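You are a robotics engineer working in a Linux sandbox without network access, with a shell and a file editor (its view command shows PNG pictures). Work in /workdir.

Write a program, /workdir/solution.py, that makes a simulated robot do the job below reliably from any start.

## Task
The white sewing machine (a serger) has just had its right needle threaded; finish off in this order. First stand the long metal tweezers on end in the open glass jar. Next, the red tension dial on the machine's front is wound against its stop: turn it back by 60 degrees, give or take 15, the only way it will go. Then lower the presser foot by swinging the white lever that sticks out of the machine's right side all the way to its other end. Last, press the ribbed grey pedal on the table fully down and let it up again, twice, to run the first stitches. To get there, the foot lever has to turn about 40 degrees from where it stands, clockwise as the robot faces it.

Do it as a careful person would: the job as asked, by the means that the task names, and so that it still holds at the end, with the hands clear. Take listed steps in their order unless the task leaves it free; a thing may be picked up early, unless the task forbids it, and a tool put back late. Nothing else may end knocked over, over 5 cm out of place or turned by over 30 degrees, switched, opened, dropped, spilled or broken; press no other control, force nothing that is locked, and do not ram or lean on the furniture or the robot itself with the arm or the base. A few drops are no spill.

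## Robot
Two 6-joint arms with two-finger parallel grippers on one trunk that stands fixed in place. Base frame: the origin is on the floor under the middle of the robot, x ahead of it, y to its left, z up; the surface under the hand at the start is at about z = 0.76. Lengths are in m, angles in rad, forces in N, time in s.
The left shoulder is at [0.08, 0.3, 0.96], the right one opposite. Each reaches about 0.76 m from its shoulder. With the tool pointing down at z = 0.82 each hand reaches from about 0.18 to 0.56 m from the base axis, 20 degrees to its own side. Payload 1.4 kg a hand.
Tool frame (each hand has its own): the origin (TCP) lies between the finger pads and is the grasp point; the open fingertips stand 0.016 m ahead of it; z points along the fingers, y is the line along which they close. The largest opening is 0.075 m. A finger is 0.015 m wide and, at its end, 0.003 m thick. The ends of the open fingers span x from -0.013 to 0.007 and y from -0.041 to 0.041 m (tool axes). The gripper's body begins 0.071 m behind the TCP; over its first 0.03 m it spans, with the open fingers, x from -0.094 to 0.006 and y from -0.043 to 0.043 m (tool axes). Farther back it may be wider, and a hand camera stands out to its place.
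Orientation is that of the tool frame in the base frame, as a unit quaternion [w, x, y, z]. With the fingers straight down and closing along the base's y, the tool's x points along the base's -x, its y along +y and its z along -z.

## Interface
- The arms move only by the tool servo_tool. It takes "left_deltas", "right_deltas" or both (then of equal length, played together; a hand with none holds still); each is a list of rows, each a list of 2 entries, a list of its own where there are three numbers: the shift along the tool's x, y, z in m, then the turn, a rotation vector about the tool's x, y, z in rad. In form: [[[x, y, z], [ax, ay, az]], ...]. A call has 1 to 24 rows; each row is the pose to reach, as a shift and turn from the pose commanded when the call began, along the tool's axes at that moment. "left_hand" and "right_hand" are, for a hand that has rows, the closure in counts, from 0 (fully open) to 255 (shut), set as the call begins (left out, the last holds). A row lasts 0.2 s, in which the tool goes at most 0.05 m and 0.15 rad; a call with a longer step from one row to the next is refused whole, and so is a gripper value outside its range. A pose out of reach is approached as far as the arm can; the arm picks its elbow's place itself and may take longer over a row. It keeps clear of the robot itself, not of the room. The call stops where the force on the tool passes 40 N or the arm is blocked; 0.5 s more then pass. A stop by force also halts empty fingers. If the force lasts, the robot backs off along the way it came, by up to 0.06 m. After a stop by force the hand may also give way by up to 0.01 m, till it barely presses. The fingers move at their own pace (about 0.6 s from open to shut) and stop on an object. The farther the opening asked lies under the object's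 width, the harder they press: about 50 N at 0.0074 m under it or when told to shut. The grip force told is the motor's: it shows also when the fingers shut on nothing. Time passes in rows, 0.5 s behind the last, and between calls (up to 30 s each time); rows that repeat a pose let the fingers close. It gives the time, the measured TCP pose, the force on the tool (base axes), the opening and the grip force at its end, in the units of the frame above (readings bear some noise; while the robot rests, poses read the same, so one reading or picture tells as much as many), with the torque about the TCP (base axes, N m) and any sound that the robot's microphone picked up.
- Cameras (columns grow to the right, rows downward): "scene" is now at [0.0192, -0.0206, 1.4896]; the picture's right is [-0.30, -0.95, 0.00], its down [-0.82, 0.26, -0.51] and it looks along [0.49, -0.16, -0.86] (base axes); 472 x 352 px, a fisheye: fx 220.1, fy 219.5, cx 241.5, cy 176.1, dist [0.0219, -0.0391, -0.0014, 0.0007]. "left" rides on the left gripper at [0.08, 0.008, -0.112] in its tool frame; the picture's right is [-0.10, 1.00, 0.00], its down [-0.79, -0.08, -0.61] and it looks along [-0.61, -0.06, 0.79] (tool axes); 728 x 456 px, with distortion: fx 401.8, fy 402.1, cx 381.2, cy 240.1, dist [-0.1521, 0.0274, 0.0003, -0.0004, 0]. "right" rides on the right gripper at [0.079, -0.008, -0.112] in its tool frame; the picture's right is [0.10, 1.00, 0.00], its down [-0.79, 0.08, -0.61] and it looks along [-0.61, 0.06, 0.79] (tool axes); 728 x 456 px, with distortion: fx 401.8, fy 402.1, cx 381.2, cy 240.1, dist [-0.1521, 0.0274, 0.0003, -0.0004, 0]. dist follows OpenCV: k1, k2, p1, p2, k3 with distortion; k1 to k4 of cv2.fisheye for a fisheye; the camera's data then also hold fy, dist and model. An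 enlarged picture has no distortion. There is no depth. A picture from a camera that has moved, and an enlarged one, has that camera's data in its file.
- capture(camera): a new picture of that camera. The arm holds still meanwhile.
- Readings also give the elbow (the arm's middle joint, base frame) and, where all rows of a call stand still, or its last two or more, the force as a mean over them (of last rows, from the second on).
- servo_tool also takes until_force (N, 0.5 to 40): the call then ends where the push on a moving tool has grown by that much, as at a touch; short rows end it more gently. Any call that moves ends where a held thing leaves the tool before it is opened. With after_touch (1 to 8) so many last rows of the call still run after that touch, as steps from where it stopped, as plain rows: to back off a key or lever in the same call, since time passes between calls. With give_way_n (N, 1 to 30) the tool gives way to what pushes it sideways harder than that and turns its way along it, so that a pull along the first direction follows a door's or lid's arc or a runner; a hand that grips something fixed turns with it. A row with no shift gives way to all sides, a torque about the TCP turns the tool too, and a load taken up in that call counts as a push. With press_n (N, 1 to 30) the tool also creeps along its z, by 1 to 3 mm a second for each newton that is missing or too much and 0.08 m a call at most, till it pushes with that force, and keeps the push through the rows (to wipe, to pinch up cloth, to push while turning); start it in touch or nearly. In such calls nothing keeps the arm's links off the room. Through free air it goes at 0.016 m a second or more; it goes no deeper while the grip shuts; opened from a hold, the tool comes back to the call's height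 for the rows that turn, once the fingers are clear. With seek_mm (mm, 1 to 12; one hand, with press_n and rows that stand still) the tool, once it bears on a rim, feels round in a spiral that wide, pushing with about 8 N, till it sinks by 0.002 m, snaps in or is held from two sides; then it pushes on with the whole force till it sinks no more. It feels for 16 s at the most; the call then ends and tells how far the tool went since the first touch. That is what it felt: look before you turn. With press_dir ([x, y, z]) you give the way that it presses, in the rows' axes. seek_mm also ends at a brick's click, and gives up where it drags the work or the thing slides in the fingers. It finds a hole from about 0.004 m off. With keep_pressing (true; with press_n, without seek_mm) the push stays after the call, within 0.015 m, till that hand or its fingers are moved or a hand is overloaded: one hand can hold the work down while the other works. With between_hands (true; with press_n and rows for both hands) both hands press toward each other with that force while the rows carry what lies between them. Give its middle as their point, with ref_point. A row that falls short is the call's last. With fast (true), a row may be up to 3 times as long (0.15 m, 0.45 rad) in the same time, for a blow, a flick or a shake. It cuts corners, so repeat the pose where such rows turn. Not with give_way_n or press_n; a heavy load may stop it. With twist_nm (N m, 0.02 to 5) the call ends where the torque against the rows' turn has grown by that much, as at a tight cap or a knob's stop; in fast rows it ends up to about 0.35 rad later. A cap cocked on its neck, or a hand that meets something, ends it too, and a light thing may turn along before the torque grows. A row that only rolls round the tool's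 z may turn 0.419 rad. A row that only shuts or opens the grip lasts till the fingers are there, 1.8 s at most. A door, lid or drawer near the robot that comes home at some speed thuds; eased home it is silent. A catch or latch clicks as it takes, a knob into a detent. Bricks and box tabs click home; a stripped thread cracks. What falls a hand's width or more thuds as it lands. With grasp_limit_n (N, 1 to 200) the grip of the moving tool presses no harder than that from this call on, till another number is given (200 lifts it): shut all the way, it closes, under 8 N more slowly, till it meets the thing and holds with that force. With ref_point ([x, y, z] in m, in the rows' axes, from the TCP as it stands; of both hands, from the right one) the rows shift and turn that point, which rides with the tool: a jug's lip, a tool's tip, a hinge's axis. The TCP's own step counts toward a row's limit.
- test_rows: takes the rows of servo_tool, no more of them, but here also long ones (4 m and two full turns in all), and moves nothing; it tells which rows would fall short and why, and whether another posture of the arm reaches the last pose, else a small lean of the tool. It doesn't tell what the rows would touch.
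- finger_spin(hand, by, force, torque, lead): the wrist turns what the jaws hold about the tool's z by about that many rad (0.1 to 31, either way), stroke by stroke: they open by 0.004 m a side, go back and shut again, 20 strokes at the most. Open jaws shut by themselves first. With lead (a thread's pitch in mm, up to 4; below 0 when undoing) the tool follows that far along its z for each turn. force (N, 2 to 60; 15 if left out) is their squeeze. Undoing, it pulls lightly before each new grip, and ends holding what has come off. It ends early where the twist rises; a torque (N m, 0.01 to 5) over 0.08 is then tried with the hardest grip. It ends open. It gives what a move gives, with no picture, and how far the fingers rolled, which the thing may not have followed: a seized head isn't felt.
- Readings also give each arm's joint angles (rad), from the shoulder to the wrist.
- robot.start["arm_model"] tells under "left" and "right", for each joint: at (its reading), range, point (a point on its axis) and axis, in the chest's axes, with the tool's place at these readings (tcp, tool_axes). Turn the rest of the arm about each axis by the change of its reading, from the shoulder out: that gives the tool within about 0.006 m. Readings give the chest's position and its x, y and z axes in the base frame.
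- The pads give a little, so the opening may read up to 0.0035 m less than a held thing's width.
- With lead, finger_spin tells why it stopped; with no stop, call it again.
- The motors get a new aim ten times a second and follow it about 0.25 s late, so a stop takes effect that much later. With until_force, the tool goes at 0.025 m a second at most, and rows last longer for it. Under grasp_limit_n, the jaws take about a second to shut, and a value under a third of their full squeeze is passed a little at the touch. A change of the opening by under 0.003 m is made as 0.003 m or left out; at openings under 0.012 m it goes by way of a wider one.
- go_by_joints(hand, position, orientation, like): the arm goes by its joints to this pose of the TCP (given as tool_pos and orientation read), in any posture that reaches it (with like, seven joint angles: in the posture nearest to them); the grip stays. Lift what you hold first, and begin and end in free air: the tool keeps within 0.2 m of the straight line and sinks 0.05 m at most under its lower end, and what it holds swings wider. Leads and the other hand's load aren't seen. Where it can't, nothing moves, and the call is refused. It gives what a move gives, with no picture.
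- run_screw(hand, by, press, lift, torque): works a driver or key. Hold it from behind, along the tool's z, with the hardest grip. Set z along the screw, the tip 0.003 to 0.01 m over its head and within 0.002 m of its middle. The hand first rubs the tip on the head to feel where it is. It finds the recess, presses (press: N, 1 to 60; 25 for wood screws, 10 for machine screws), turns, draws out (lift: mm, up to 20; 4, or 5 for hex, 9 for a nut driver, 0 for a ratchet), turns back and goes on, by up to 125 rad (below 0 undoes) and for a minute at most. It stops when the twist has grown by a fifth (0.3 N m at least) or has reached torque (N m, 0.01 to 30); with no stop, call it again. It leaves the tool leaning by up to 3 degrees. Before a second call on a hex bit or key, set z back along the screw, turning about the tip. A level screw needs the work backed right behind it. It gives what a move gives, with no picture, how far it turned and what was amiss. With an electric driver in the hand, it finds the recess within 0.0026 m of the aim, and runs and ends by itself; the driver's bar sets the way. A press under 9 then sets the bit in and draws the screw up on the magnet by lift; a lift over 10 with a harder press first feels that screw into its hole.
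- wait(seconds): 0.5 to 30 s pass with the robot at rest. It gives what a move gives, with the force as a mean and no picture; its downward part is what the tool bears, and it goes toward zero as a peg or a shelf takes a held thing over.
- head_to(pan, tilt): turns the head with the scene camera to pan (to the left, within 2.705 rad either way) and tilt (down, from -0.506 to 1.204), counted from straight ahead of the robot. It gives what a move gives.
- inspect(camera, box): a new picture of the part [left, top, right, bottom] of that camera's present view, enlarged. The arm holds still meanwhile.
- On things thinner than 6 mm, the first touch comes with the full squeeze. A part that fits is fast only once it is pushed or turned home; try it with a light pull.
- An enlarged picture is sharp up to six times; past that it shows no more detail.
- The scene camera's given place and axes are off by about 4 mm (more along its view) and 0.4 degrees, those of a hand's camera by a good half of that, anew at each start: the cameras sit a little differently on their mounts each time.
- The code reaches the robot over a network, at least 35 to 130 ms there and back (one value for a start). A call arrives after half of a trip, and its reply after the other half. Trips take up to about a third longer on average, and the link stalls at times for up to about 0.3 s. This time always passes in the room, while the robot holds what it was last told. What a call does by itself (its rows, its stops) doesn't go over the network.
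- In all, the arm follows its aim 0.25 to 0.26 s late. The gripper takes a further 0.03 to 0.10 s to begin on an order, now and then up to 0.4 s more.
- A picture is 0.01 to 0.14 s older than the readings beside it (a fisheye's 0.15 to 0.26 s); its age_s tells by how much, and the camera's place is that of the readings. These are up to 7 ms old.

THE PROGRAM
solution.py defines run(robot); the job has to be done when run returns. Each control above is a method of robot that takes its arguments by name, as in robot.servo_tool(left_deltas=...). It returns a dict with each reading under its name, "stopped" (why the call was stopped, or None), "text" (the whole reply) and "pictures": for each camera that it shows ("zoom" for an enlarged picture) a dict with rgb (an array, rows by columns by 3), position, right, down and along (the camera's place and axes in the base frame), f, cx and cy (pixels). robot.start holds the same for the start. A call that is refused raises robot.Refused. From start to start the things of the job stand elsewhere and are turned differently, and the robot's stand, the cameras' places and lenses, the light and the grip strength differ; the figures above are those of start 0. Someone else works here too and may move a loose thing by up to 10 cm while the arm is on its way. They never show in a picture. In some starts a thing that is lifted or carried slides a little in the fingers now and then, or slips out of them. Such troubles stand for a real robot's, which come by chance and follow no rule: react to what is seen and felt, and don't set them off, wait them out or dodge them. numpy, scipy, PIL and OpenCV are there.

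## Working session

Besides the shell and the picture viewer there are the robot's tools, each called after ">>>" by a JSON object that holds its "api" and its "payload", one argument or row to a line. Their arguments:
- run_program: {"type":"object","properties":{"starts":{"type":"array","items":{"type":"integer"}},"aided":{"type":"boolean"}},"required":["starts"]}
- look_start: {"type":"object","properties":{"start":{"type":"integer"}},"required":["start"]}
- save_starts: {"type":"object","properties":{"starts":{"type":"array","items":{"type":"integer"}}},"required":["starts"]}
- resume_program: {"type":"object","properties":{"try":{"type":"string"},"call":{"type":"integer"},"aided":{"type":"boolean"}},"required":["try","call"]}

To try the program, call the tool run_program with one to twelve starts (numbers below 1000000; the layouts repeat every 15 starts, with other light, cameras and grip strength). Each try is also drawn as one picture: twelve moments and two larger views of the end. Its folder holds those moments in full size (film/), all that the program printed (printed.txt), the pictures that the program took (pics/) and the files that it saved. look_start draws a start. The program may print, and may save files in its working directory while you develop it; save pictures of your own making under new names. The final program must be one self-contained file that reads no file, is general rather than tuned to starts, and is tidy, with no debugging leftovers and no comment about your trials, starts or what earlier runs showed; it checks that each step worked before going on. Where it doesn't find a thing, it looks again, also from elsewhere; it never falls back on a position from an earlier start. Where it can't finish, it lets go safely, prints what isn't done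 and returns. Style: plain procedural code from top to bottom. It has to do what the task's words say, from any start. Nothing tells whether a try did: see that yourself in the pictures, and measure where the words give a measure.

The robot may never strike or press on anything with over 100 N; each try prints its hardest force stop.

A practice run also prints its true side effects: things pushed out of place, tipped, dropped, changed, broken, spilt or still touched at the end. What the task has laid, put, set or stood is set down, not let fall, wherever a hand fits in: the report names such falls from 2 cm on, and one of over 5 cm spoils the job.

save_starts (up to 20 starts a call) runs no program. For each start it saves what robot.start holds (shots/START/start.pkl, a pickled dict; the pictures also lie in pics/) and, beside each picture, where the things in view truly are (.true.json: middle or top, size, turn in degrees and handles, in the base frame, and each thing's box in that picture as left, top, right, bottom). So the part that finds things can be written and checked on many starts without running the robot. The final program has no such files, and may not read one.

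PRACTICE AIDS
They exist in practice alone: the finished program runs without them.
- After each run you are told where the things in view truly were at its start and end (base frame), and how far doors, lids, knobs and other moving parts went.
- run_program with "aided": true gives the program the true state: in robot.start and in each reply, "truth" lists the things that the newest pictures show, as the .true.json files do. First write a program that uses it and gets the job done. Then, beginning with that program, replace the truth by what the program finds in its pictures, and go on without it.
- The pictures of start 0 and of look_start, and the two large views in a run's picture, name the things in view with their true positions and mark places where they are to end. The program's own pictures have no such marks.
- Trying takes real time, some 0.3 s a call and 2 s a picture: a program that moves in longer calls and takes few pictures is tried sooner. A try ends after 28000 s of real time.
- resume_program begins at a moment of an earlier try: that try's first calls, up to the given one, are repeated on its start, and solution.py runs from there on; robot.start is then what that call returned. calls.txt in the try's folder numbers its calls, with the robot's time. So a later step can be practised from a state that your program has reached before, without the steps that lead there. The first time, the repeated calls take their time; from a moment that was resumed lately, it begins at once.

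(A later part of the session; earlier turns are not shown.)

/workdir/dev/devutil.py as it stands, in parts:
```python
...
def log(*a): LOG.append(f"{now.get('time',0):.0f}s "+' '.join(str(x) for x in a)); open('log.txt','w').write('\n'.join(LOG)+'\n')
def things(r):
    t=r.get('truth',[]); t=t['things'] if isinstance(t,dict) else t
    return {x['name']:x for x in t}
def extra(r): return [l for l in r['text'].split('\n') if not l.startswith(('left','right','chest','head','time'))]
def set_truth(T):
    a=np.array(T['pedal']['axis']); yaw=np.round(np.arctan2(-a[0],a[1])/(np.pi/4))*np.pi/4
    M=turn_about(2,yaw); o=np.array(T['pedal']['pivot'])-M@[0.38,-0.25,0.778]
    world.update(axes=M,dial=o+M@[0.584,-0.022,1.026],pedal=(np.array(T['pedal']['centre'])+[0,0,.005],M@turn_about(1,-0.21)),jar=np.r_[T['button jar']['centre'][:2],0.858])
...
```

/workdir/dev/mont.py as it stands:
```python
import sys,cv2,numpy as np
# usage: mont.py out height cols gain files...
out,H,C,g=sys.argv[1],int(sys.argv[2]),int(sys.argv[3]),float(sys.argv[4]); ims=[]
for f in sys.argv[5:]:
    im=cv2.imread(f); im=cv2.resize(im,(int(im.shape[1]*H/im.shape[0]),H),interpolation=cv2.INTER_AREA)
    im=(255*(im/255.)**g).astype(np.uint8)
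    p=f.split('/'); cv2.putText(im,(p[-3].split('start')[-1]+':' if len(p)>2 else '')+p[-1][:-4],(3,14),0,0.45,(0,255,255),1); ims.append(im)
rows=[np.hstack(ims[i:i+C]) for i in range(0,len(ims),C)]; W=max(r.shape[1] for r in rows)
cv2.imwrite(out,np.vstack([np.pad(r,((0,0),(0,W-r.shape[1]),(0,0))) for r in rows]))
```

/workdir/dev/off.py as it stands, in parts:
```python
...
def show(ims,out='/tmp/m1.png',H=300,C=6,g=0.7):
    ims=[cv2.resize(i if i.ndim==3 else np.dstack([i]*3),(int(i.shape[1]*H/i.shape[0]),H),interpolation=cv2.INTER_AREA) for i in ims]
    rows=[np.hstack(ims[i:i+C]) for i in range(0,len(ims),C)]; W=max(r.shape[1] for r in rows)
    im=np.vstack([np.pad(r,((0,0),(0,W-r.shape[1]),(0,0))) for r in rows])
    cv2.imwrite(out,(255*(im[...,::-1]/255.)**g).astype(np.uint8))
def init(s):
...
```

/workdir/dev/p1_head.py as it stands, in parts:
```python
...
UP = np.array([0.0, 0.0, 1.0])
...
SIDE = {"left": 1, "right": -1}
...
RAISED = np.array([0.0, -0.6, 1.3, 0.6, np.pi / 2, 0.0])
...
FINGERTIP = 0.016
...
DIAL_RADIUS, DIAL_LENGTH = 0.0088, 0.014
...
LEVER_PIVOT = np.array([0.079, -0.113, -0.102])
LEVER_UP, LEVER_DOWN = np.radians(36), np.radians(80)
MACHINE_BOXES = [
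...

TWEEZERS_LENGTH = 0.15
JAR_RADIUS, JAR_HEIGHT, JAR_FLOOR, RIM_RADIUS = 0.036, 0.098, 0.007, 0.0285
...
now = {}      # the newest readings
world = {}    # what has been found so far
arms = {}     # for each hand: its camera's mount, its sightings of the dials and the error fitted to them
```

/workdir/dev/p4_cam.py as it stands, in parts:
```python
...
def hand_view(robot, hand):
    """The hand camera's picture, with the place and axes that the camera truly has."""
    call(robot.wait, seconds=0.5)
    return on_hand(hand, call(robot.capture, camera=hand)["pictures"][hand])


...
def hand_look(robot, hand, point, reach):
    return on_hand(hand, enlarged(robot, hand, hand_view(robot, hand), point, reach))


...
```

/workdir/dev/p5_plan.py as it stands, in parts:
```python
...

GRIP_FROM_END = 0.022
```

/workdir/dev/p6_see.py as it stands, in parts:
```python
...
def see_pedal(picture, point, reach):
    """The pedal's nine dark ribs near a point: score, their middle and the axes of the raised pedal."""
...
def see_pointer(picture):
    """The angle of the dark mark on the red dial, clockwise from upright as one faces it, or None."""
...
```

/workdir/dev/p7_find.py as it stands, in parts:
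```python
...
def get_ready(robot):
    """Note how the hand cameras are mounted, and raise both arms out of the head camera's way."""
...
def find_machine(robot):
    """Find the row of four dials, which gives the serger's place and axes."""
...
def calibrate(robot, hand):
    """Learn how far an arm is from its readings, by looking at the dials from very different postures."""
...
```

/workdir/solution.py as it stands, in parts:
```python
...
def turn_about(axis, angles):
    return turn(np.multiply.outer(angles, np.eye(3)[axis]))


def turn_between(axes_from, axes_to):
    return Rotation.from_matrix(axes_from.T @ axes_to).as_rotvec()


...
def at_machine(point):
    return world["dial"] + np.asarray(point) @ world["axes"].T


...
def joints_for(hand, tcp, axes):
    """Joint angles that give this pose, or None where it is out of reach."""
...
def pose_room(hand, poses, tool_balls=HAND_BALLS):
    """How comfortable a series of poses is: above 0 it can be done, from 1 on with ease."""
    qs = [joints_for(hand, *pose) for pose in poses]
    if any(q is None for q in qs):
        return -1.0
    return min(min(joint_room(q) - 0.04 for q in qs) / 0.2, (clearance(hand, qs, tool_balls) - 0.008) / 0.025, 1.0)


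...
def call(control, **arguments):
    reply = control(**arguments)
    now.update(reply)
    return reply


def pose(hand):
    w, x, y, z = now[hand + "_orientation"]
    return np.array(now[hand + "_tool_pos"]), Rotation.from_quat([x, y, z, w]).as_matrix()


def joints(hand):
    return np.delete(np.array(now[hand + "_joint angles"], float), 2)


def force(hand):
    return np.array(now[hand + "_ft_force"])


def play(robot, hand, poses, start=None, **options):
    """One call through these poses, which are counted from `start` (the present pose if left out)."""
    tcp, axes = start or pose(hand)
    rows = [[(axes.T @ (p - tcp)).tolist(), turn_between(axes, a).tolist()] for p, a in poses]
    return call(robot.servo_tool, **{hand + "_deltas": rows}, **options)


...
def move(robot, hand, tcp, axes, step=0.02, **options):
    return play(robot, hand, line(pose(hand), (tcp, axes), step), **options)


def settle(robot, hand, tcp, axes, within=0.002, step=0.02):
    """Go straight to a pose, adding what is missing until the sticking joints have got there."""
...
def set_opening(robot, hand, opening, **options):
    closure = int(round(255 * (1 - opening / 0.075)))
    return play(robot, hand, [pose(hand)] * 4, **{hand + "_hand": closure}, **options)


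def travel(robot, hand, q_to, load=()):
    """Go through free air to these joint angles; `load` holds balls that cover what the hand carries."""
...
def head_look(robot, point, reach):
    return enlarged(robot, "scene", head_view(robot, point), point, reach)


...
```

View /tmp/m1.png

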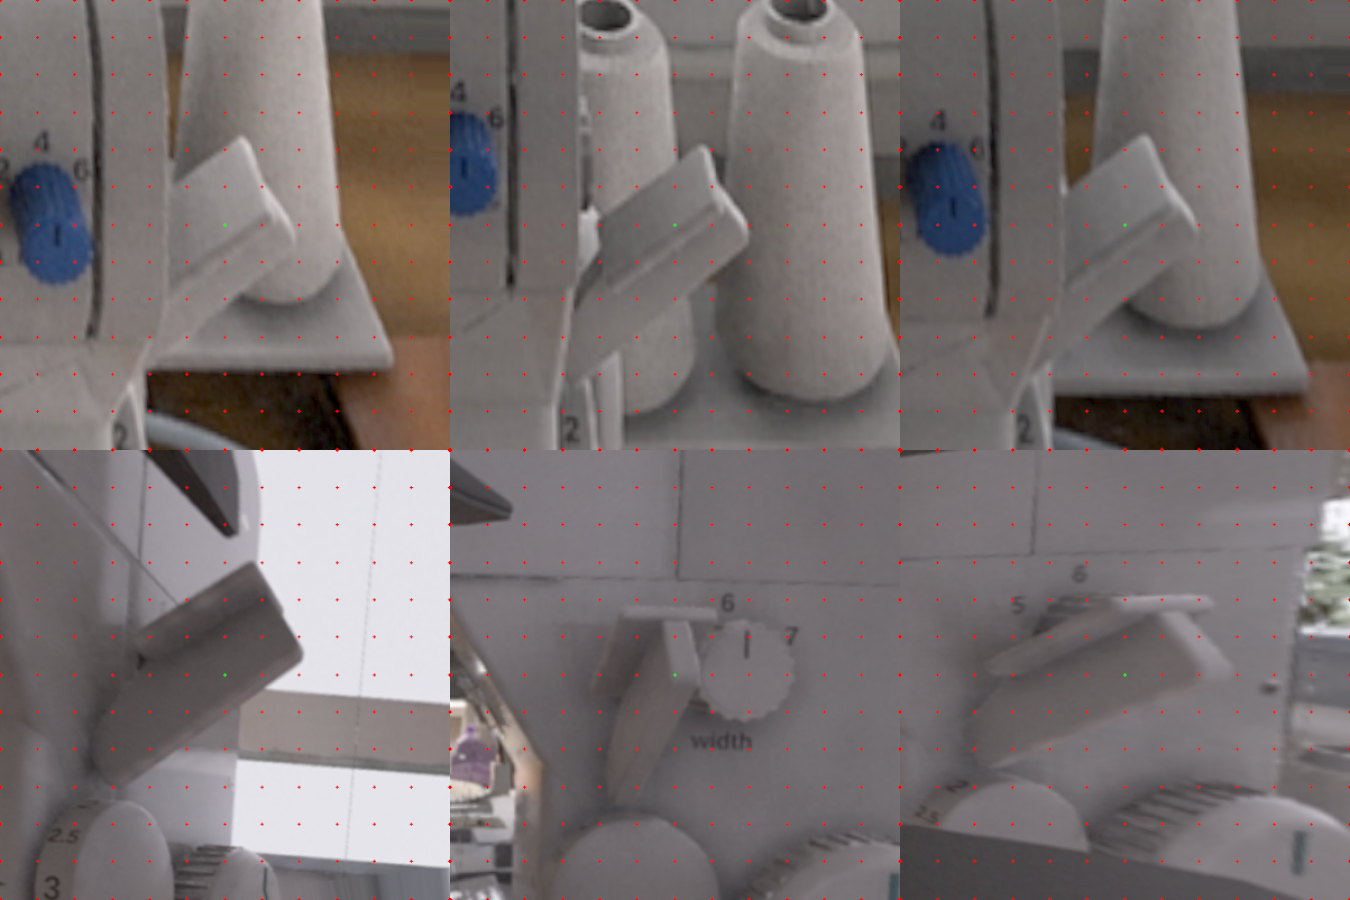

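```bash
cd /workdir/dev
python - <<'E'
s=open('p1_head.py').read()
s=s.replace('LEVER_UP, LEVER_DOWN = np.radians(36), np.radians(80)','LEVER_UP, LEVER_DOWN = np.radians(36), np.radians(-8)      # above the level\nLEVER_OUT, LEVER_TOP = 0.047, 0.015                        # the thumb plate, along and over the lever\'s line')
open('p1_head.py','w').write(s)
E
cat > p8_steps.py <<'E'


# ---------------------------------------------------------------- the dial, the lever and the pedal

def rest(robot, hand):
    if np.abs(joints(hand) - RAISED).max() > 0.15:
        travel(robot, hand, RAISED, within=0.03)


def choose(ways):
    """Of the ways (hand, manner, poses) to do something, the roomiest: its hand, ready to go, and its manner."""
    def worth(way):
        room = pose_room(way[0], way[2])
        return room + 0.3 * (room > 0.3 and len(arms[way[0]]["sightings"]) > 0)

    best = max(ways, key=worth)
    if worth(best) <= 0:
        raise RuntimeError("it is out of reach")
    return best[:2]


def dial_pose(camera_side, roll, gap):
    """The pose with the TCP `gap` before the red dial's face, the fingers over and under it but for a roll."""
    axes = world["axes"] @ turn_about(0, roll) @ [[0, 0, 1], [camera_side, 0, 0], [0, camera_side, 0]]
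    return at_machine([-gap, 0, 0]), axes


def read_dial(robot, hand, camera_side):
    for roll in (0.0, 0.25, -0.25):
        settle(robot, hand, *dial_pose(camera_side, roll, 0.035), within=0.003)
        angle = see_pointer(hand_look(robot, hand, world["dial"], 0.03))
        if angle is not None:
            return angle
    raise RuntimeError("the red dial's mark isn't to be seen")


def turn_dial(robot):
    """Turn the red dial away from its stop in short bites, till its mark shows the angle asked for."""
    hand, side = choose([(hand, side, [dial_pose(side, roll, gap) for roll in (-0.3, 0.3) for gap in (0.005, 0.07)])
                         for side in (-1, 1) for hand in SIDE])
    calibrate(robot, hand)
    travel(robot, hand, joints_for(hand, *dial_pose(side, 0.0, 0.07)))
    set_opening(robot, hand, 0.034)
    first = angle = read_dial(robot, hand, side)
    goal = first - np.sign(first) * np.radians(60)
    log('dial',hand,side,np.degrees(first),tr('red tension dial'))
    for _ in range(7):
        if abs(goal - angle) < np.radians(5):
            break
        bite = np.clip(goal - angle, -0.58, 0.58)
        for gap in (0.022, 0.005):
            settle(robot, hand, *dial_pose(side, -bite / 2, gap), within=0.0015, step=0.005)
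        log('at dial',(pose(hand)[0]-world['dial'])@world['axes'],force(hand)); hand_look(robot, hand, world["dial"], 0.03)
        set_opening(robot, hand, 0.0)
        log('grip',now[hand+'_finger_gap'],(pose(hand)[0]-world['dial'])@world['axes'],force(hand))
        if now[hand + "_finger_gap"] > DIAL_RADIUS:
            tcp, axes = pose(hand)
            move(robot, hand, tcp, axes @ turn_about(2, bite))
            log('turned',np.degrees(bite),np.degrees(turn_between(axes,pose(hand)[1])),now[hand+'_finger_gap'],force(hand),now[hand+'_wrist_torque'],extra(now))
        set_opening(robot, hand, 0.03)
        tcp, axes = pose(hand)
        move(robot, hand, tcp - 0.03 * axes[:, 2], axes, step=0.008)
        angle = read_dial(robot, hand, side)
        log('read',np.degrees(angle),tr('red tension dial'))
    settle(robot, hand, *dial_pose(side, 0.0, 0.07), within=0.01)
    if abs(goal - angle) > np.radians(10):
        raise RuntimeError(f"its mark has gone {np.degrees(abs(angle - first)):.0f} degrees")
    return hand


def lever_pose(manner, angle, over=0.0, back=0.0):
    """The pose in which the side of the shut fingers lies on the lever's thumb plate, or `over` it."""
    yaw, pitch = manner
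    lever = turn_about(0, -angle)
    axes = world["axes"] @ turn_about(2, yaw) @ turn_about(1, pitch) @ lever @ [[0, 0, 1], [1, 0, 0], [0, 1, 0]]
    place = at_machine(LEVER_PIVOT + lever @ [-0.006, -LEVER_OUT + 0.002, LEVER_TOP + 0.005 + over])
    return place - back * axes[:, 2], axes


def lower_foot(robot):
    ways = [(hand, manner, [lever_pose(manner, LEVER_UP, 0.02, 0.07), lever_pose(manner, LEVER_UP, 0.02), lever_pose(manner, LEVER_DOWN)])
            for manner in np.radians([[20, 15], [10, 15], [35, 15], [20, 30], [10, 30], [0, 20]]) for hand in SIDE]
    hand, manner = choose(ways)
    log('lever',hand,np.degrees(manner),[round(pose_room(w[0],w[2]),2) for w in ways])
    calibrate(robot, hand)
    set_opening(robot, hand, 0.0)
    travel(robot, hand, joints_for(hand, *lever_pose(manner, LEVER_UP, 0.02, 0.07)), within=0.004)
    settle(robot, hand, *lever_pose(manner, LEVER_UP, 0.02), within=0.003, step=0.01)
    settle(robot, hand, *lever_pose(manner, LEVER_UP, 0.008), within=0.003, step=0.01)
    head_look(robot,at_machine(LEVER_PIVOT),0.1); hand_view(robot,hand)
    A=np.radians(np.arange(44,-40,-6.))
    for a,b in zip(A,A[1:]):
        play(robot,hand,[joints_for(hand,*lever_pose(manner,x)) for x in (a,(a+b)/2,b)])
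        L=(pose(hand)[0]-at_machine(LEVER_PIVOT))@world['axes']; F=force(hand)@world['axes']
        call(robot.capture,camera='scene')
        log(np.degrees(b).round(),L,np.degrees(np.arctan2(L[2],-L[1])-np.arctan2(.02,.045)).round(1),F,tr('foot lever'),extra(now))
        if np.linalg.norm(F)>28: break
    head_look(robot,at_machine(LEVER_PIVOT),0.1); hand_view(robot,hand)
    move(robot,hand,*lever_pose(manner, LEVER_DOWN, 0.05))
    settle(robot, hand, *lever_pose(manner, LEVER_DOWN, 0.03, 0.07), within=0.01)
    rest(robot,hand)


def pedal_pose(manner, over):
    """The pose in which the shut fingertips are `over` the raised end of the pedal."""
    heading, tilt = manner
    middle, slope = world["pedal"]
    axes = turn_about(2, heading) @ turn_about(1, np.pi - tilt)
    return middle + slope @ [0.042, 0, 0] + UP * over - FINGERTIP * axes[:, 2], axes


def press_pedal(robot):
    sc,m,A=see_pedal(head_look(robot,world['pedal'][0],0.13),world['pedal'][0],0.13); log('pedal',sc,m,tr('pedal','centre')); world['pedal']=(m,A)
    ways=[(hand,(heading,tilt),[pedal_pose((heading,tilt),over) for over in (0.06,-0.03)]) for tilt in (0.0,0.2,0.4) for heading in np.radians([0,-45,45,-90,90]) for hand in SIDE]
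    hand, manner = choose(ways); log(hand,manner)
    calibrate(robot, hand)
    set_opening(robot, hand, 0.0)
    travel(robot, hand, joints_for(hand, *pedal_pose(manner, 0.06)), within=0.004)
    settle(robot, hand, *pedal_pose(manner, 0.012), within=0.003, step=0.01)
    for k in range(14):
        play(robot,hand,[joints_for(hand,*pedal_pose(manner,0.012-0.006*k-x)) for x in (0,.003,.006)])
        F=force(hand); call(robot.capture,camera='scene') if k%2 else 0
        log(k,pose(hand)[0]-pedal_pose(manner,0)[0],F,tr('pedal'),extra(now))
        if np.linalg.norm(F)>30: break
    move(robot,hand,*pedal_pose(manner,0.06)); log(pose(hand)[0]-pedal_pose(manner,0)[0],extra(now))
    rest(robot,hand)
E
sed -i '/^def fold/,$d' devutil.py; cat >> devutil.py <<'E'
def tr(name,key='now'): return things(now).get(name,{}).get(key)
E
cat > e6.py <<'E'
def run(robot):
    T=things(robot.start); get_ready(robot); set_truth(T); true=dict(world); log([joints(h) for h in SIDE])
    find_machine(robot); log('dial by head',(world['dial']-true['dial'])@true['axes'],np.degrees(turn_between(true['axes'],world['axes'])))
    hand=turn_dial(robot); log('dial fit',(world['dial']-true['dial'])@true['axes'],np.degrees(arms[hand]['error'][:6]),arms[hand]['error'][6:9])
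    lower_foot(robot)
    press_pedal(robot)
E
cat > build.sh <<'E'
cd /workdir/dev; cat p[0-9]_*.py devutil.py $1 > ../solution.py
E
sed -i 's/^GRIP_FROM_END = 0.022$//' p5_plan.py; sed -i 's/^TWEEZERS_LENGTH = 0.15$/TWEEZERS_LENGTH, GRIP_FROM_END = 0.15, 0.022/' p1_head.py
sh build.sh e6.py; cat > /tmp/t7.py <<'E'
exec(open('/workdir/dev/off.py').read())
for s in (0,1,2,3,4,5,10,12,13,14):
    st=init(s)
    print(s,'dial',[round(pose_room(hand,[dial_pose(side, roll, gap) for roll in (-0.3, 0.3) for gap in (0.005, 0.07)]),2) for side in (-1, 1) for hand in SIDE])
    print('  lever',[[round(float(pose_room(hand,[lever_pose(manner, LEVER_UP, 0.02, 0.07), lever_pose(manner, LEVER_UP, 0.02), lever_pose(manner, LEVER_DOWN)])),2)
            for manner in np.radians([[20, 15], [10, 15], [35, 15], [20, 30], [10, 30], [0, 20]])] for hand in SIDE])
    print('  pedal',[[round(float(pose_room(hand,[pedal_pose((heading,tilt),over) for over in (0.06,-0.03)])),2) for tilt in (0.0,0.2,0.4) for heading in np.radians([0,-45,45,-90,90])] for hand in SIDE])
E
python /tmp/t7.py | sed 's/np.float64//g'
```

```text
0 dial [(0.74), (0.74), (0.74), (0.74)]
  lever [[-1.0, -1.0, -1.0, -1.0, -1.0, -1.0], [0.03, -0.03, 0.17, 0.24, 0.09, -0.16]]
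  pedal [[-1.0, -1.0, -1.0, -1.0, -1.0, -1.0, -1.0, -1.0, -1.0, -1.0, -1.0, -1.0, -1.0, -1.0, -1.0], [-0.32, -0.27, -0.27, -0.15, -0.15, -0.1, -0.09, -0.09, -0.05, -0.05, 0.01, -0.01, -0.01, -0.05, -0.05]]
1 dial [(0.74), (0.74), (0.74), (0.74)]
  lever [[-1.0, -1.0, -1.0, -1.0, -1.0, -1.0], [0.03, -0.03, 0.17, 0.24, 0.09, -0.16]]
  pedal [[-1.0, -1.0, -1.0, -1.0, -1.0, -1.0, -1.0, -1.0, -1.0, -1.0, -1.0, -1.0, -1.0, -1.0, -1.0], [-0.32, -0.27, -0.27, -0.15, -0.15, -0.1, -0.09, -0.09, -0.05, -0.05, 0.01, -0.01, -0.01, -0.05, -0.05]]
2 dial [(0.74), (0.74), -1.0, (0.74)]
  lever [[-1.0, -1.0, -1.0, -1.0, -1.0, -1.0], [0.03, -0.03, -1.0, -1.0, -1.0, -0.16]]
  pedal [[-1.0, -1.0, -1.0, -1.0, -1.0, -1.0, -1.0, -1.0, -1.0, -1.0, -1.0, -1.0, -1.0, -1.0, -1.0], [-1.0, -1.0, -1.0, -1.0, -1.0, -1.0, -1.0, -1.0, -1.0, -1.0, 0.01, -0.01, -0.01, -1.0, -1.0]]
3 dial [(0.74), (0.74), (0.74), (0.74)]
  lever [[-1.0, -1.0, -1.0, -1.0, -1.0, -1.0], [0.03, -0.03, 0.17, 0.24, 0.09, -0.16]]
  pedal [[-1.0, -1.0, -1.0, -1.0, -1.0, -1.0, -1.0, -1.0, -1.0, -1.0, -1.0, -1.0, -1.0, -1.0, -1.0], [-1.0, -1.0, -1.0, -0.15, -0.15, -0.1, -0.09, -0.09, -0.05, -0.05, 0.01, -0.01, -0.01, -0.05, -0.05]]
4 dial [-1.0, (0.49), -1.0, -1.0]
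  lever [[-1.0, -1.0, -1.0, -1.0, -1.0, -1.0], [0.03, -0.03, 0.17, 0.24, 0.09, -0.16]]
  pedal [[-1.0, -1.0, -1.0, -1.0, -1.0, -1.0, -1.0, -1.0, -1.0, -1.0, -1.0, -1.0, -1.0, -1.0, -1.0], [-0.27, -0.32, -0.15, -0.27, -1.0, -0.09, -0.1, -0.05, -0.09, -1.0, -0.01, 0.01, -1.0, -0.01, -1.0]]
5 dial [(0.06), -1.0, (0.74), -1.0]
  lever [[0.03, -0.03, -1.0, 0.24, 0.09, -0.16], [-1.0, -1.0, -1.0, -1.0, -1.0, -1.0]]
  pedal [[-1.0, -1.0, -0.32, -0.03, -0.27, -0.09, -0.05, -0.1, -0.01, -0.09, -0.01, -0.05, 0.01, -0.09, -1.0], [-1.0, -1.0, -1.0, -1.0, -1.0, -1.0, -1.0, -1.0, -1.0, -1.0, -1.0, -1.0, -1.0, -1.0, -1.0]]
10 dial [-1.0, (0.74), -1.0, (0.74)]
  lever [[-1.0, -1.0, -1.0, -1.0, -1.0, -1.0], [0.03, -0.03, 0.17, 0.24, 0.09, -0.16]]
  pedal [[-1.0, -1.0, -1.0, -1.0, -1.0, -1.0, -1.0, -1.0, -1.0, -1.0, -1.0, -1.0, -1.0, -1.0, -1.0], [-0.27, -0.32, -0.15, -0.27, -1.0, -0.09, -0.1, -0.05, -0.09, -1.0, -0.01, 0.01, -0.05, -0.01, -1.0]]
12 dial [(0.74), (0.74), -1.0, (0.74)]
  lever [[-1.0, -1.0, -1.0, -1.0, -1.0, -1.0], [0.03, -0.03, 0.17, 0.24, 0.09, -0.16]]
  pedal [[-1.0, -1.0, -1.0, -1.0, -1.0, -1.0, -1.0, -1.0, -1.0, -1.0, -1.0, -1.0, -1.0, -1.0, -1.0], [-1.0, -1.0, -1.0, -0.15, -0.15, -0.1, -0.09, -0.09, -0.05, -0.05, 0.01, -0.01, -0.01, -0.05, -0.05]]
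13 dial [(0.61), -1.0, (0.74), -1.0]
  lever [[0.03, -0.03, -1.0, -1.0, 0.09, -0.16], [-1.0, -1.0, -1.0, -1.0, -1.0, -1.0]]
  pedal [[-1.0, -1.0, -1.0, -1.0, -0.27, -0.09, -0.05, -0.1, -0.01, -1.0, -0.01, -0.05, 0.01, -0.09, -1.0], [-1.0, -1.0, -1.0, -1.0, -1.0, -1.0, -1.0, -1.0, -1.0, -1.0, -1.0, -1.0, -1.0, -1.0, -1.0]]
14 dial [(0.74), (0.74), -1.0, (0.74)]
  lever [[-1.0, -1.0, -1.0, -1.0, -1.0, -1.0], [0.03, -0.03, -1.0, -1.0, -1.0, -0.16]]
  pedal [[-1.0, -1.0, -1.0, -1.0, -1.0, -1.0, -1.0, -1.0, -1.0, -1.0, -1.0, -1.0, -1.0, -1.0, -1.0], [-1.0, -1.0, -1.0, -1.0, -1.0, -1.0, -1.0, -1.0, -1.0, -1.0, 0.01, -0.01, -0.01, -1.0, -1.0]]
```

```bash
cd /workdir/dev && sed -i 's/room = pose_room(way\[0\], way\[2\])/room = pose_room(way[0], way[2], HAND_BALLS[1:])/; s/for over in (0.06,-0.03)\]/for over in (0.06,-0.02)]/' p8_steps.py && sed -i 's/pose_room(hand,\(\[[^]]*\]\))/pose_room(hand,\1,HAND_BALLS[1:])/; s/-0.03)/-0.02)/' /tmp/t7.py && python /tmp/t7.py | sed 's/np.float64//g; s/-1.0, //g' | grep -v dial | head -14; sh build.sh e6.py
```

```text
  lever [[-1.0], [0.8, 0.4, 1.0, 0.55, 0.27, -0.05]]
  pedal [[-1.0], [1.0, 1.0, 1.0, 1.0, 1.0, 1.0, 1.0, 1.0, 1.0, 1.0, 1.0, 1.0, 1.0, 1.0, 1.0]]
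  lever [[-1.0], [0.8, 0.4, 1.0, 0.55, 0.27, -0.05]]
  pedal [[-1.0], [1.0, 1.0, 1.0, 1.0, 1.0, 1.0, 1.0, 1.0, 1.0, 1.0, 1.0, 1.0, 1.0, 1.0, 1.0]]
  lever [[-1.0], [0.8, 0.4, -0.05]]
  pedal [[-1.0], [1.0, 1.0, 1.0, -1.0]]
  lever [[-1.0], [0.8, 0.4, 1.0, 0.55, 0.27, -0.05]]
  pedal [[-1.0], [0.93, 0.7, 1.0, 1.0, 1.0, 0.66, 0.91, 1.0, 1.0, 1.0, 0.22, 0.99]]
  lever [[-1.0], [0.8, 0.4, 1.0, 0.55, 0.27, -0.05]]
  pedal [[-1.0], [1.0, 1.0, 0.74, 1.0, 1.0, 1.0, 0.13, 1.0, 1.0, 1.0, 1.0, -1.0]]
  lever [[0.8, 0.4, 0.55, 0.27, -0.05], [-1.0]]
  pedal [[0.08, 0.42, 1.0, 1.0, 1.0, 1.0, 0.72, 0.4, 0.65, 1.0, 1.0, -0.06, -1.0], [-1.0]]
  lever [[-1.0], [0.8, 0.4, 1.0, 0.55, 0.27, -0.05]]
  pedal [[-1.0], [1.0, 0.78, 1.0, 0.93, 1.0, 1.0, 1.0, 1.0, 1.0, 1.0, 0.8, 1.0, -1.0]]
```

>>> {"api": "run_program", "payload": {
  "starts": [0,5],
  "aided": true
}}

```text
start 0: the program ran to its end; ended at 188 s after 173 calls; force stops 0; side effects: none; picture: runs/010_start0/film.png
truly, at the start (base frame, m): tweezers middle [0.293, -0.105, 0.764], turned 79.0 degrees; button jar middle [0.255, 0.153, 0.809], turned -68.0 degrees; foot lever middle [0.662, -0.158, 0.951], turned to 36.0 degrees (shut -8.0, open 36.0); pedal middle [0.442, -0.25, 0.797], turned to -0.0 degrees (shut 0.0, open 12.0); foot control middle [0.442, -0.25, 0.769], turned -90.0 degrees; woven swatch middle [0.44, 0.369, 0.761], its own corners [[0.374, 0.409, 0.761], [0.38, 0.324, 0.761], [0.505, 0.33, 0.761], [0.499, 0.414, 0.761]], 100% lying open; serger plug middle [0.435, -0.435, 0.801], turned -90.0 degrees; woven swatch middle [0.445, 0.484, 0.761], its own corners [[0.386, 0.533, 0.761], [0.379, 0.449, 0.761], [0.503, 0.435, 0.761], [0.51, 0.519, 0.761]], 100% lying open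; pin dish middle [0.595, 0.322, 0.771], turned -90.0 degrees; tweezer leg middle [0.297, -0.114, 0.764], turned to -0.0 degrees (shut 0.0, open 5.0); serger cord middle [0.644, -0.31, 0.792]; front cover middle [0.517, -0.08, 0.786], turned to 90.0 degrees (shut 0.0, open 90.0); lint brush middle [0.571, 0.469, 0.765], turned -85.0 degrees; needle pack middle [0.635, 0.4, 0.763], turned -96.0 degrees; foot control cord middle [0.667, -0.238, 0.788]; thread cone middle [0.662, -0.429, 0.84], turned -20.0 degrees
truly, at the end (base frame, m): button jar middle [0.255, 0.153, 0.809], turned -68.0 degrees; foot lever middle [0.662, -0.171, 0.928], turned to -8.0 degrees (shut -8.0, open 36.0); pedal middle [0.442, -0.25, 0.797], turned to -0.0 degrees (shut 0.0, open 12.0)
truly, parts that move: foot lever turns from -8 (shut) to 36 (open) degrees: 36 at the start, -8 to 36 on the way, -8 at the end; pedal turns from 0 (shut) to 12 (open) degrees: -0 at the start, -0 to 10.8 on the way, -0 at the end; tweezer leg turns from 0 (shut) to 5 (open) degrees: -0 at the start, -0 to -0 on the way, -0 at the end; front cover turns from 0 (shut) to 90 (open) degrees: 90 at the start, 90 to 90 on the way, 90 at the end; looper air button slides from 0 (shut) to 2 (open) mm: -0 at the start, -0 to -0 on the way, -0 at the end; threading lever turns from 0 (shut) to 80 (open) degrees: -0 at the start, -0 to -0 on the way, -0 at the end; looper fine-tuning knob turns from -90 (shut) to 50 (open) degrees: -0 at the start, -0 to -0 on the way, 0 at the end; red tension dial turns from -60 (shut) to 60 (open) degrees: -60 at the start, -60 to -0.3 on the way, -0.3 at the end

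start 5: the program ran to its end; ended at 191 s after 189 calls; force stops 0; side effects: none; picture: runs/010_start5/film.png
truly, at the start (base frame, m): tweezers middle [0.224, -0.035, 0.764], turned 115.0 degrees; button jar middle [0.315, 0.172, 0.809], turned -115.0 degrees; foot lever middle [0.58, 0.357, 0.951], turned to 36.0 degrees (shut -8.0, open 36.0); pedal middle [0.489, 0.136, 0.797], turned to -0.0 degrees (shut 0.0, open 12.0); front cover middle [0.422, 0.309, 0.786], turned to 90.0 degrees (shut 0.0, open 90.0); feed dog middle [0.392, 0.484, 0.869], slid to 0.0 (shut -0.003, open 0.003); needle bar middle [0.395, 0.483, 0.927], slid to 0.0 (shut 0.0, open 0.025); presser foot middle [0.406, 0.497, 0.892], slid to 0.005 (shut -0.001, open 0.005); tweezer leg middle [0.233, -0.039, 0.764], turned to -0.0 degrees (shut 0.0, open 5.0); serger middle [0.529, 0.455, 1.005], turned -45.0 degrees; white thread tail middle [0.415, 0.543, 0.872]; foot control middle [0.49, 0.136, 0.769], turned -45.0 degrees; foot control cord middle [0.64, 0.304, 0.788]; pin dish middle [0.193, 0.648, 0.771], turned -45.0 degrees; serger cord middle [0.675, 0.236, 0.792]; woven swatch middle [0.05, 0.572, 0.761], its own corners [[-0.025, 0.554, 0.761], [0.039, 0.498, 0.761], [0.124, 0.59, 0.761], [0.06, 0.645, 0.761]], 100% lying open
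truly, at the end (base frame, m): button jar middle [0.315, 0.172, 0.809], turned -115.0 degrees; foot lever middle [0.589, 0.348, 0.928], turned to -8.0 degrees (shut -8.0, open 36.0); pedal middle [0.489, 0.136, 0.797], turned to -0.0 degrees (shut 0.0, open 12.0)
truly, parts that move: foot lever turns from -8 (shut) to 36 (open) degrees: 36 at the start, -8 to 36 on the way, -8 at the end; pedal turns from 0 (shut) to 12 (open) degrees: -0 at the start, -0 to 12 on the way, -0 at the end; front cover turns from 0 (shut) to 90 (open) degrees: 90 at the start, 90 to 90 on the way, 90 at the end; feed dog slides from -3 (shut) to 3 (open) mm: 0 at the start, 0 to 0 on the way, 0 at the end; needle bar slides from 0 (shut) to 25 (open) mm: 0 at the start, 0 to 0 on the way, 0 at the end; presser foot slides from -1 (shut) to 5 (open) mm: 5 at the start, 4.9 to 5 on the way, 4.9 at the end; tweezer leg turns from 0 (shut) to 5 (open) degrees: -0 at the start, -0 to -0 on the way, -0 at the end; red tension dial turns from -60 (shut) to 60 (open) degrees: -60 at the start, -60 to -0.1 on the way, -0.1 at the end
```

```bash
cd /workdir && cat runs/010_start0/log.txt runs/010_start5/log.txt | cut -c1-260 | sed 's/np.float64//g'
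```

```text
7s [array([-0.005, -0.611,  1.316,  0.599,  1.567,  0.   ]), array([-0.01 , -0.602,  1.309,  0.607,  1.557,  0.002])]
12s dial by head [-0.003  0.     0.   ] [0.     0.     0.2093]
73s dial right -1 -59.99999999999999 -60.0
79s at dial [-0.004   0.0006  0.0005] [-3.2 -3.   2. ]
82s grip 0.0159 [-0.0041  0.0012  0.0012] [-2.1 -1.9  1.4]
84s turned 33.231552117587746 [ 0.5727  0.6468 31.3265] 0.0159 [-0.2 -0.1 -0.1] [-0.13, 0.34, 0.1] []
89s read -29.999999999999996 -29.4
99s at dial [-0.0051 -0.0009 -0.0011] [ 1.6  2.3 -2.4]
102s grip 0.0159 [-0.0051 -0.0001  0.0018] [2.3 1.3 0.6]
103s turned 29.999999999999996 [ 0.2924  0.0595 29.1545] 0.0159 [ 0.5 -0.1 -0.2] [-0.04, 0.03, 0.12] ['heard: click']
110s read 0.0 -0.6
113s dial fit [-0.0052  0.0005  0.    ] [-0.2883  0.0758 -0.1248  4.0354 -3.3943 -1.4477] [ 0.016  -0.0041 -0.0034]
113s lever right [35. 15.] [-1.0, (0.03), -1.0, (-0.03), -1.0, (0.17), -1.0, (0.24), -1.0, (0.09), -1.0, (-0.16)]
130s 38.0 [-0.0074 -0.0223  0.0467] 40.5 [-0.4956  1.2018 -0.1   ] 35.6 ['taken']
131s 32.0 [-0.0074 -0.0244  0.048 ] 39.1 [0.304  1.0989 3.2   ] 35.1 ['taken']
132s 26.0 [-0.0072 -0.0297  0.045 ] 32.6 [-4.2963  1.0157  5.    ] 30.1 ['taken']
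133s 20.0 [-0.007  -0.0329  0.0428] 28.5 [-0.5963  1.0022  3.2   ] 25.7 ['taken']
134s 14.0 [-0.0067 -0.0357  0.0406] 24.7 [1.1026 0.696  3.5   ] 21.1 ['taken']
135s 8.0 [-0.006  -0.0398  0.0367] 18.7 [2.4011 0.2912 2.8   ] 15.0 ['taken']
136s 2.0 [-0.0058 -0.0431  0.0317] 12.3 [ 1.6978 -0.6062  4.6   ] 9.1 ['taken']
138s -4.0 [-0.006  -0.0459  0.0277] 7.1 [ 0.1989 -0.3007  3.1   ] 3.8 ['taken']
139s -10.0 [-0.0053 -0.0476  0.0217] 0.6 [1.6015 0.3942 3.6   ] -3.4 ['taken']
140s -16.0 [-0.0051 -0.0498  0.0186] -3.5 [0.7015 0.3974 3.8   ] -8.0 ['taken']
141s -22.0 [-0.0049 -0.0491  0.019 ] -2.8 [2.3022 0.5916 4.    ] -8.0 ['taken']
142s -28.0 [-0.0045 -0.0498  0.0199] -2.1 [ 2.0963 -1.0077  4.7   ] -8.0 ['taken']
143s -34.0 [-0.0043 -0.0509  0.02  ] -2.5 [0.6004 0.0978 4.5   ] -8.0 ['taken']
156s pedal 0.9691097736358643 [ 0.4376 -0.2488  0.803 ] [0.442, -0.25, 0.797]
156s right ((0.0), 0.0)
169s 0 [0.0019 0.0001 0.0108] [6.  2.1 1.2] -0.0 []
170s 1 [0.0029 0.001  0.0067] [-1.1 -0.3  1.1] -0.0 ['taken']
171s 2 [0.0037 0.0011 0.0035] [2.7 0.6 1. ] -0.0 []
172s 3 [0.0036 0.0011 0.0015] [3.3 0.3 3.4] -0.0 ['taken']
173s 4 [ 0.0039  0.0002 -0.0003] [6.1 0.3 4.9] 0.8 []
174s 5 [ 0.0046  0.0003 -0.0022] [-0.4 -0.8  5.2] 1.7 ['taken']
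175s 6 [ 0.0047  0.0011 -0.0053] [ 2.5 -0.1  6.4] 2.9 []
176s 7 [ 0.0051  0.0012 -0.0064] [ 0.2 -0.8  8.7] 3.5 ['taken']
177s 8 [ 0.0058  0.0014 -0.0087] [-0.2 -0.7  9.3] 4.4 []
178s 9 [ 0.006   0.0004 -0.0121] [-1.5 -1.5 11.1] 5.9 ['taken']
179s 10 [ 0.0071  0.0006 -0.0145] [-6.  -0.4 11.7] 7.2 ['heard: click']
180s 11 [ 0.0069  0.0014 -0.0189] [-4.  -0.7 12.9] 9.0 ['taken']
181s 12 [ 0.0071  0.0011 -0.0206] [-1.  0. 16.] 9.7 []
182s 13 [ 0.0077  0.0011 -0.0228] [-2.6 -0.6 16.7] 10.8 ['taken']
184s [-0.0042 -0.0007  0.0149] []
7s [array([ 0.014, -0.595,  1.309,  0.6  ,  1.585,  0.   ]), array([ 0.005, -0.611,  1.316,  0.602,  1.578,  0.003])]
12s dial by head [-0.0059  0.0021  0.    ] [ 0.      0.     -0.0821]
65s dial left 1 -59.00000000000001 -60.0
70s at dial [-0.0043 -0.0002 -0.0011] [-0.9 -0.1 -0.2]
73s grip 0.016 [-0.0041  0.0002  0.001 ] [-2.8 -0.6  0.4]
75s turned 33.231552117587746 [ 0.0629  0.1169 31.4934] 0.016 [-0.2  0.   2.5] [-0.01, -0.13, 0.08] []
81s read -21.0 -29.4
86s at dial [-0.0051  0.0005  0.0004] [-3.9  0.   1.2]
89s grip 0.016 [-0.0048  0.      0.0007] [-3.4 -0.9  0.3]
90s turned 21.99999999999999 [ 0.1228  0.5773 20.7594] 0.016 [-1.7 -0.9  1.6] [0.06, -0.12, -0.21] []
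100s read -8.0 -7.9
105s at dial [-0.0045 -0.0008 -0.0002] [ 0.  -0.8  0.4]
108s grip 0.0164 [-0.0039 -0.001   0.0008] [ 0.4 -0.6  0.2]
109s turned 8.99999999999999 [ 0.2612 -0.2285  8.1123] 0.0164 [-0.2 -0.5  1. ] [-0.03, -0.18, 0.0] ['heard: click']
117s read 0.0 -0.1
119s dial fit [ 0.0001 -0.0002  0.    ] [-0.1267  0.5421 -0.0028  0.2216 -0.4413 -1.254 ] [-0.0001 -0.0012 -0.0009]
119s lever left [20. 15.] [(0.03), -1.0, (-0.03), -1.0, -1.0, -1.0, (0.24), -1.0, (0.09), -1.0, (-0.16), -1.0]
133s 38.0 [-0.0053 -0.0229  0.0473] 40.2 [-4.045  10.1058  1.4   ] 32.3 ['taken']
134s 32.0 [-0.005  -0.0256  0.046 ] 36.9 [-3.1955  9.3999  1.    ] 29.0 ['taken']
135s 26.0 [-0.0053 -0.0309  0.0412] 29.2 [-3.977  12.0151  1.5   ] 22.1 ['taken']
136s 20.0 [-0.0055 -0.0343  0.0391] 24.8 [-3.5513 11.0258  1.    ] 17.3 ['taken']
138s 14.0 [-0.0052 -0.0374  0.0345] 18.7 [-1.3545  7.7055  1.9   ] 12.3 ['taken']
139s 8.0 [-0.0057 -0.0404  0.0312] 13.7 [-0.7816  2.6152  2.    ] 6.7 ['taken']
140s 2.0 [-0.0051 -0.0422  0.0284] 10.0 [-0.2082 -2.758   2.4   ] 2.5 ['taken']
141s -4.0 [-0.0056 -0.0445  0.0224] 2.7 [-1.4239  6.7862  2.4   ] -5.1 ['taken']
142s -10.0 [-0.005  -0.0454  0.0208] 0.7 [-1.2097  5.3016  3.1   ] -8.0 ['taken']
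143s -16.0 [-0.0053 -0.047   0.0218] 0.9 [ 0.9208 -1.0593  4.4   ] -8.0 ['taken']
144s -22.0 [-0.0048 -0.0476  0.0225] 1.4 [0.7698 5.5873 5.3   ] -8.0 ['taken']
145s -28.0 [-0.0039 -0.0482  0.0232] 1.7 [ 2.5488 -2.2591  5.8   ] -8.0 ['taken']
146s -34.0 [-0.0038 -0.0494  0.0237] 1.6 [3.6759 0.7124 5.9   ] -8.0 ['taken']
159s pedal 0.956586480140686 [0.4829 0.1359 0.803 ] [0.489, 0.136, 0.797]
159s left ((1.5707963267948966), 0.0)
172s 0 [ 0.0001 -0.0002  0.0051] [-1.9  1.4  2.1] -0.0 []
173s 1 [ 0.0006 -0.0012  0.0022] [-0.5  0.3  2.3] -0.0 ['taken']
174s 2 [ 0.0008 -0.0016  0.0013] [1.  0.2 6.8] 0.3 []
175s 3 [ 0.0012 -0.0004 -0.0004] [-3.   0.3  7.3] 1.2 ['taken']
176s 4 [ 0.0016 -0.0005 -0.002 ] [-2.1  0.4  7.4] 2.1 []
177s 5 [ 0.0016 -0.0005 -0.0059] [-6.1  2.5  9.4] 3.7 ['taken']
178s 6 [ 0.0021 -0.0005 -0.0081] [-1.   1.3 10.2] 5.0 []
179s 7 [ 0.0025 -0.0002 -0.0114] [-2.5  1.  10.6] 6.5 ['taken']
180s 8 [ 0.0029 -0.0007 -0.0133] [-1.9  0.7 12.4] 7.7 ['heard: click']
181s 9 [ 0.0031  0.0006 -0.0174] [-3.2  1.7 13. ] 9.5 ['taken']
182s 10 [ 0.0038  0.0005 -0.0196] [-4.5  1.7 14.3] 10.7 []
183s 11 [ 0.0033  0.0008 -0.023 ] [-4.3  2.  15.5] 12.0 ['taken']
184s 12 [ 0.004   0.0012 -0.0229] [-1.9  2.3 17.9] 12.0 []
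185s 13 [ 0.0034  0.0009 -0.0233] [-2.5  3.2 20.2] 12.0 ['taken']
187s [-0.0051 -0.0017  0.0058] []
```

```bash
cd /workdir
python dev/mont.py /tmp/m1.png 330 4 0.6 $(ls runs/010_start5/pics/*_zoom.png | tail -11 | head -8) $(ls runs/010_start0/pics/*_zoom.png | tail -8 | head -7) $(ls runs/010_start0/pics/*_right.png | tail -1)
```

```text
(no output)
```

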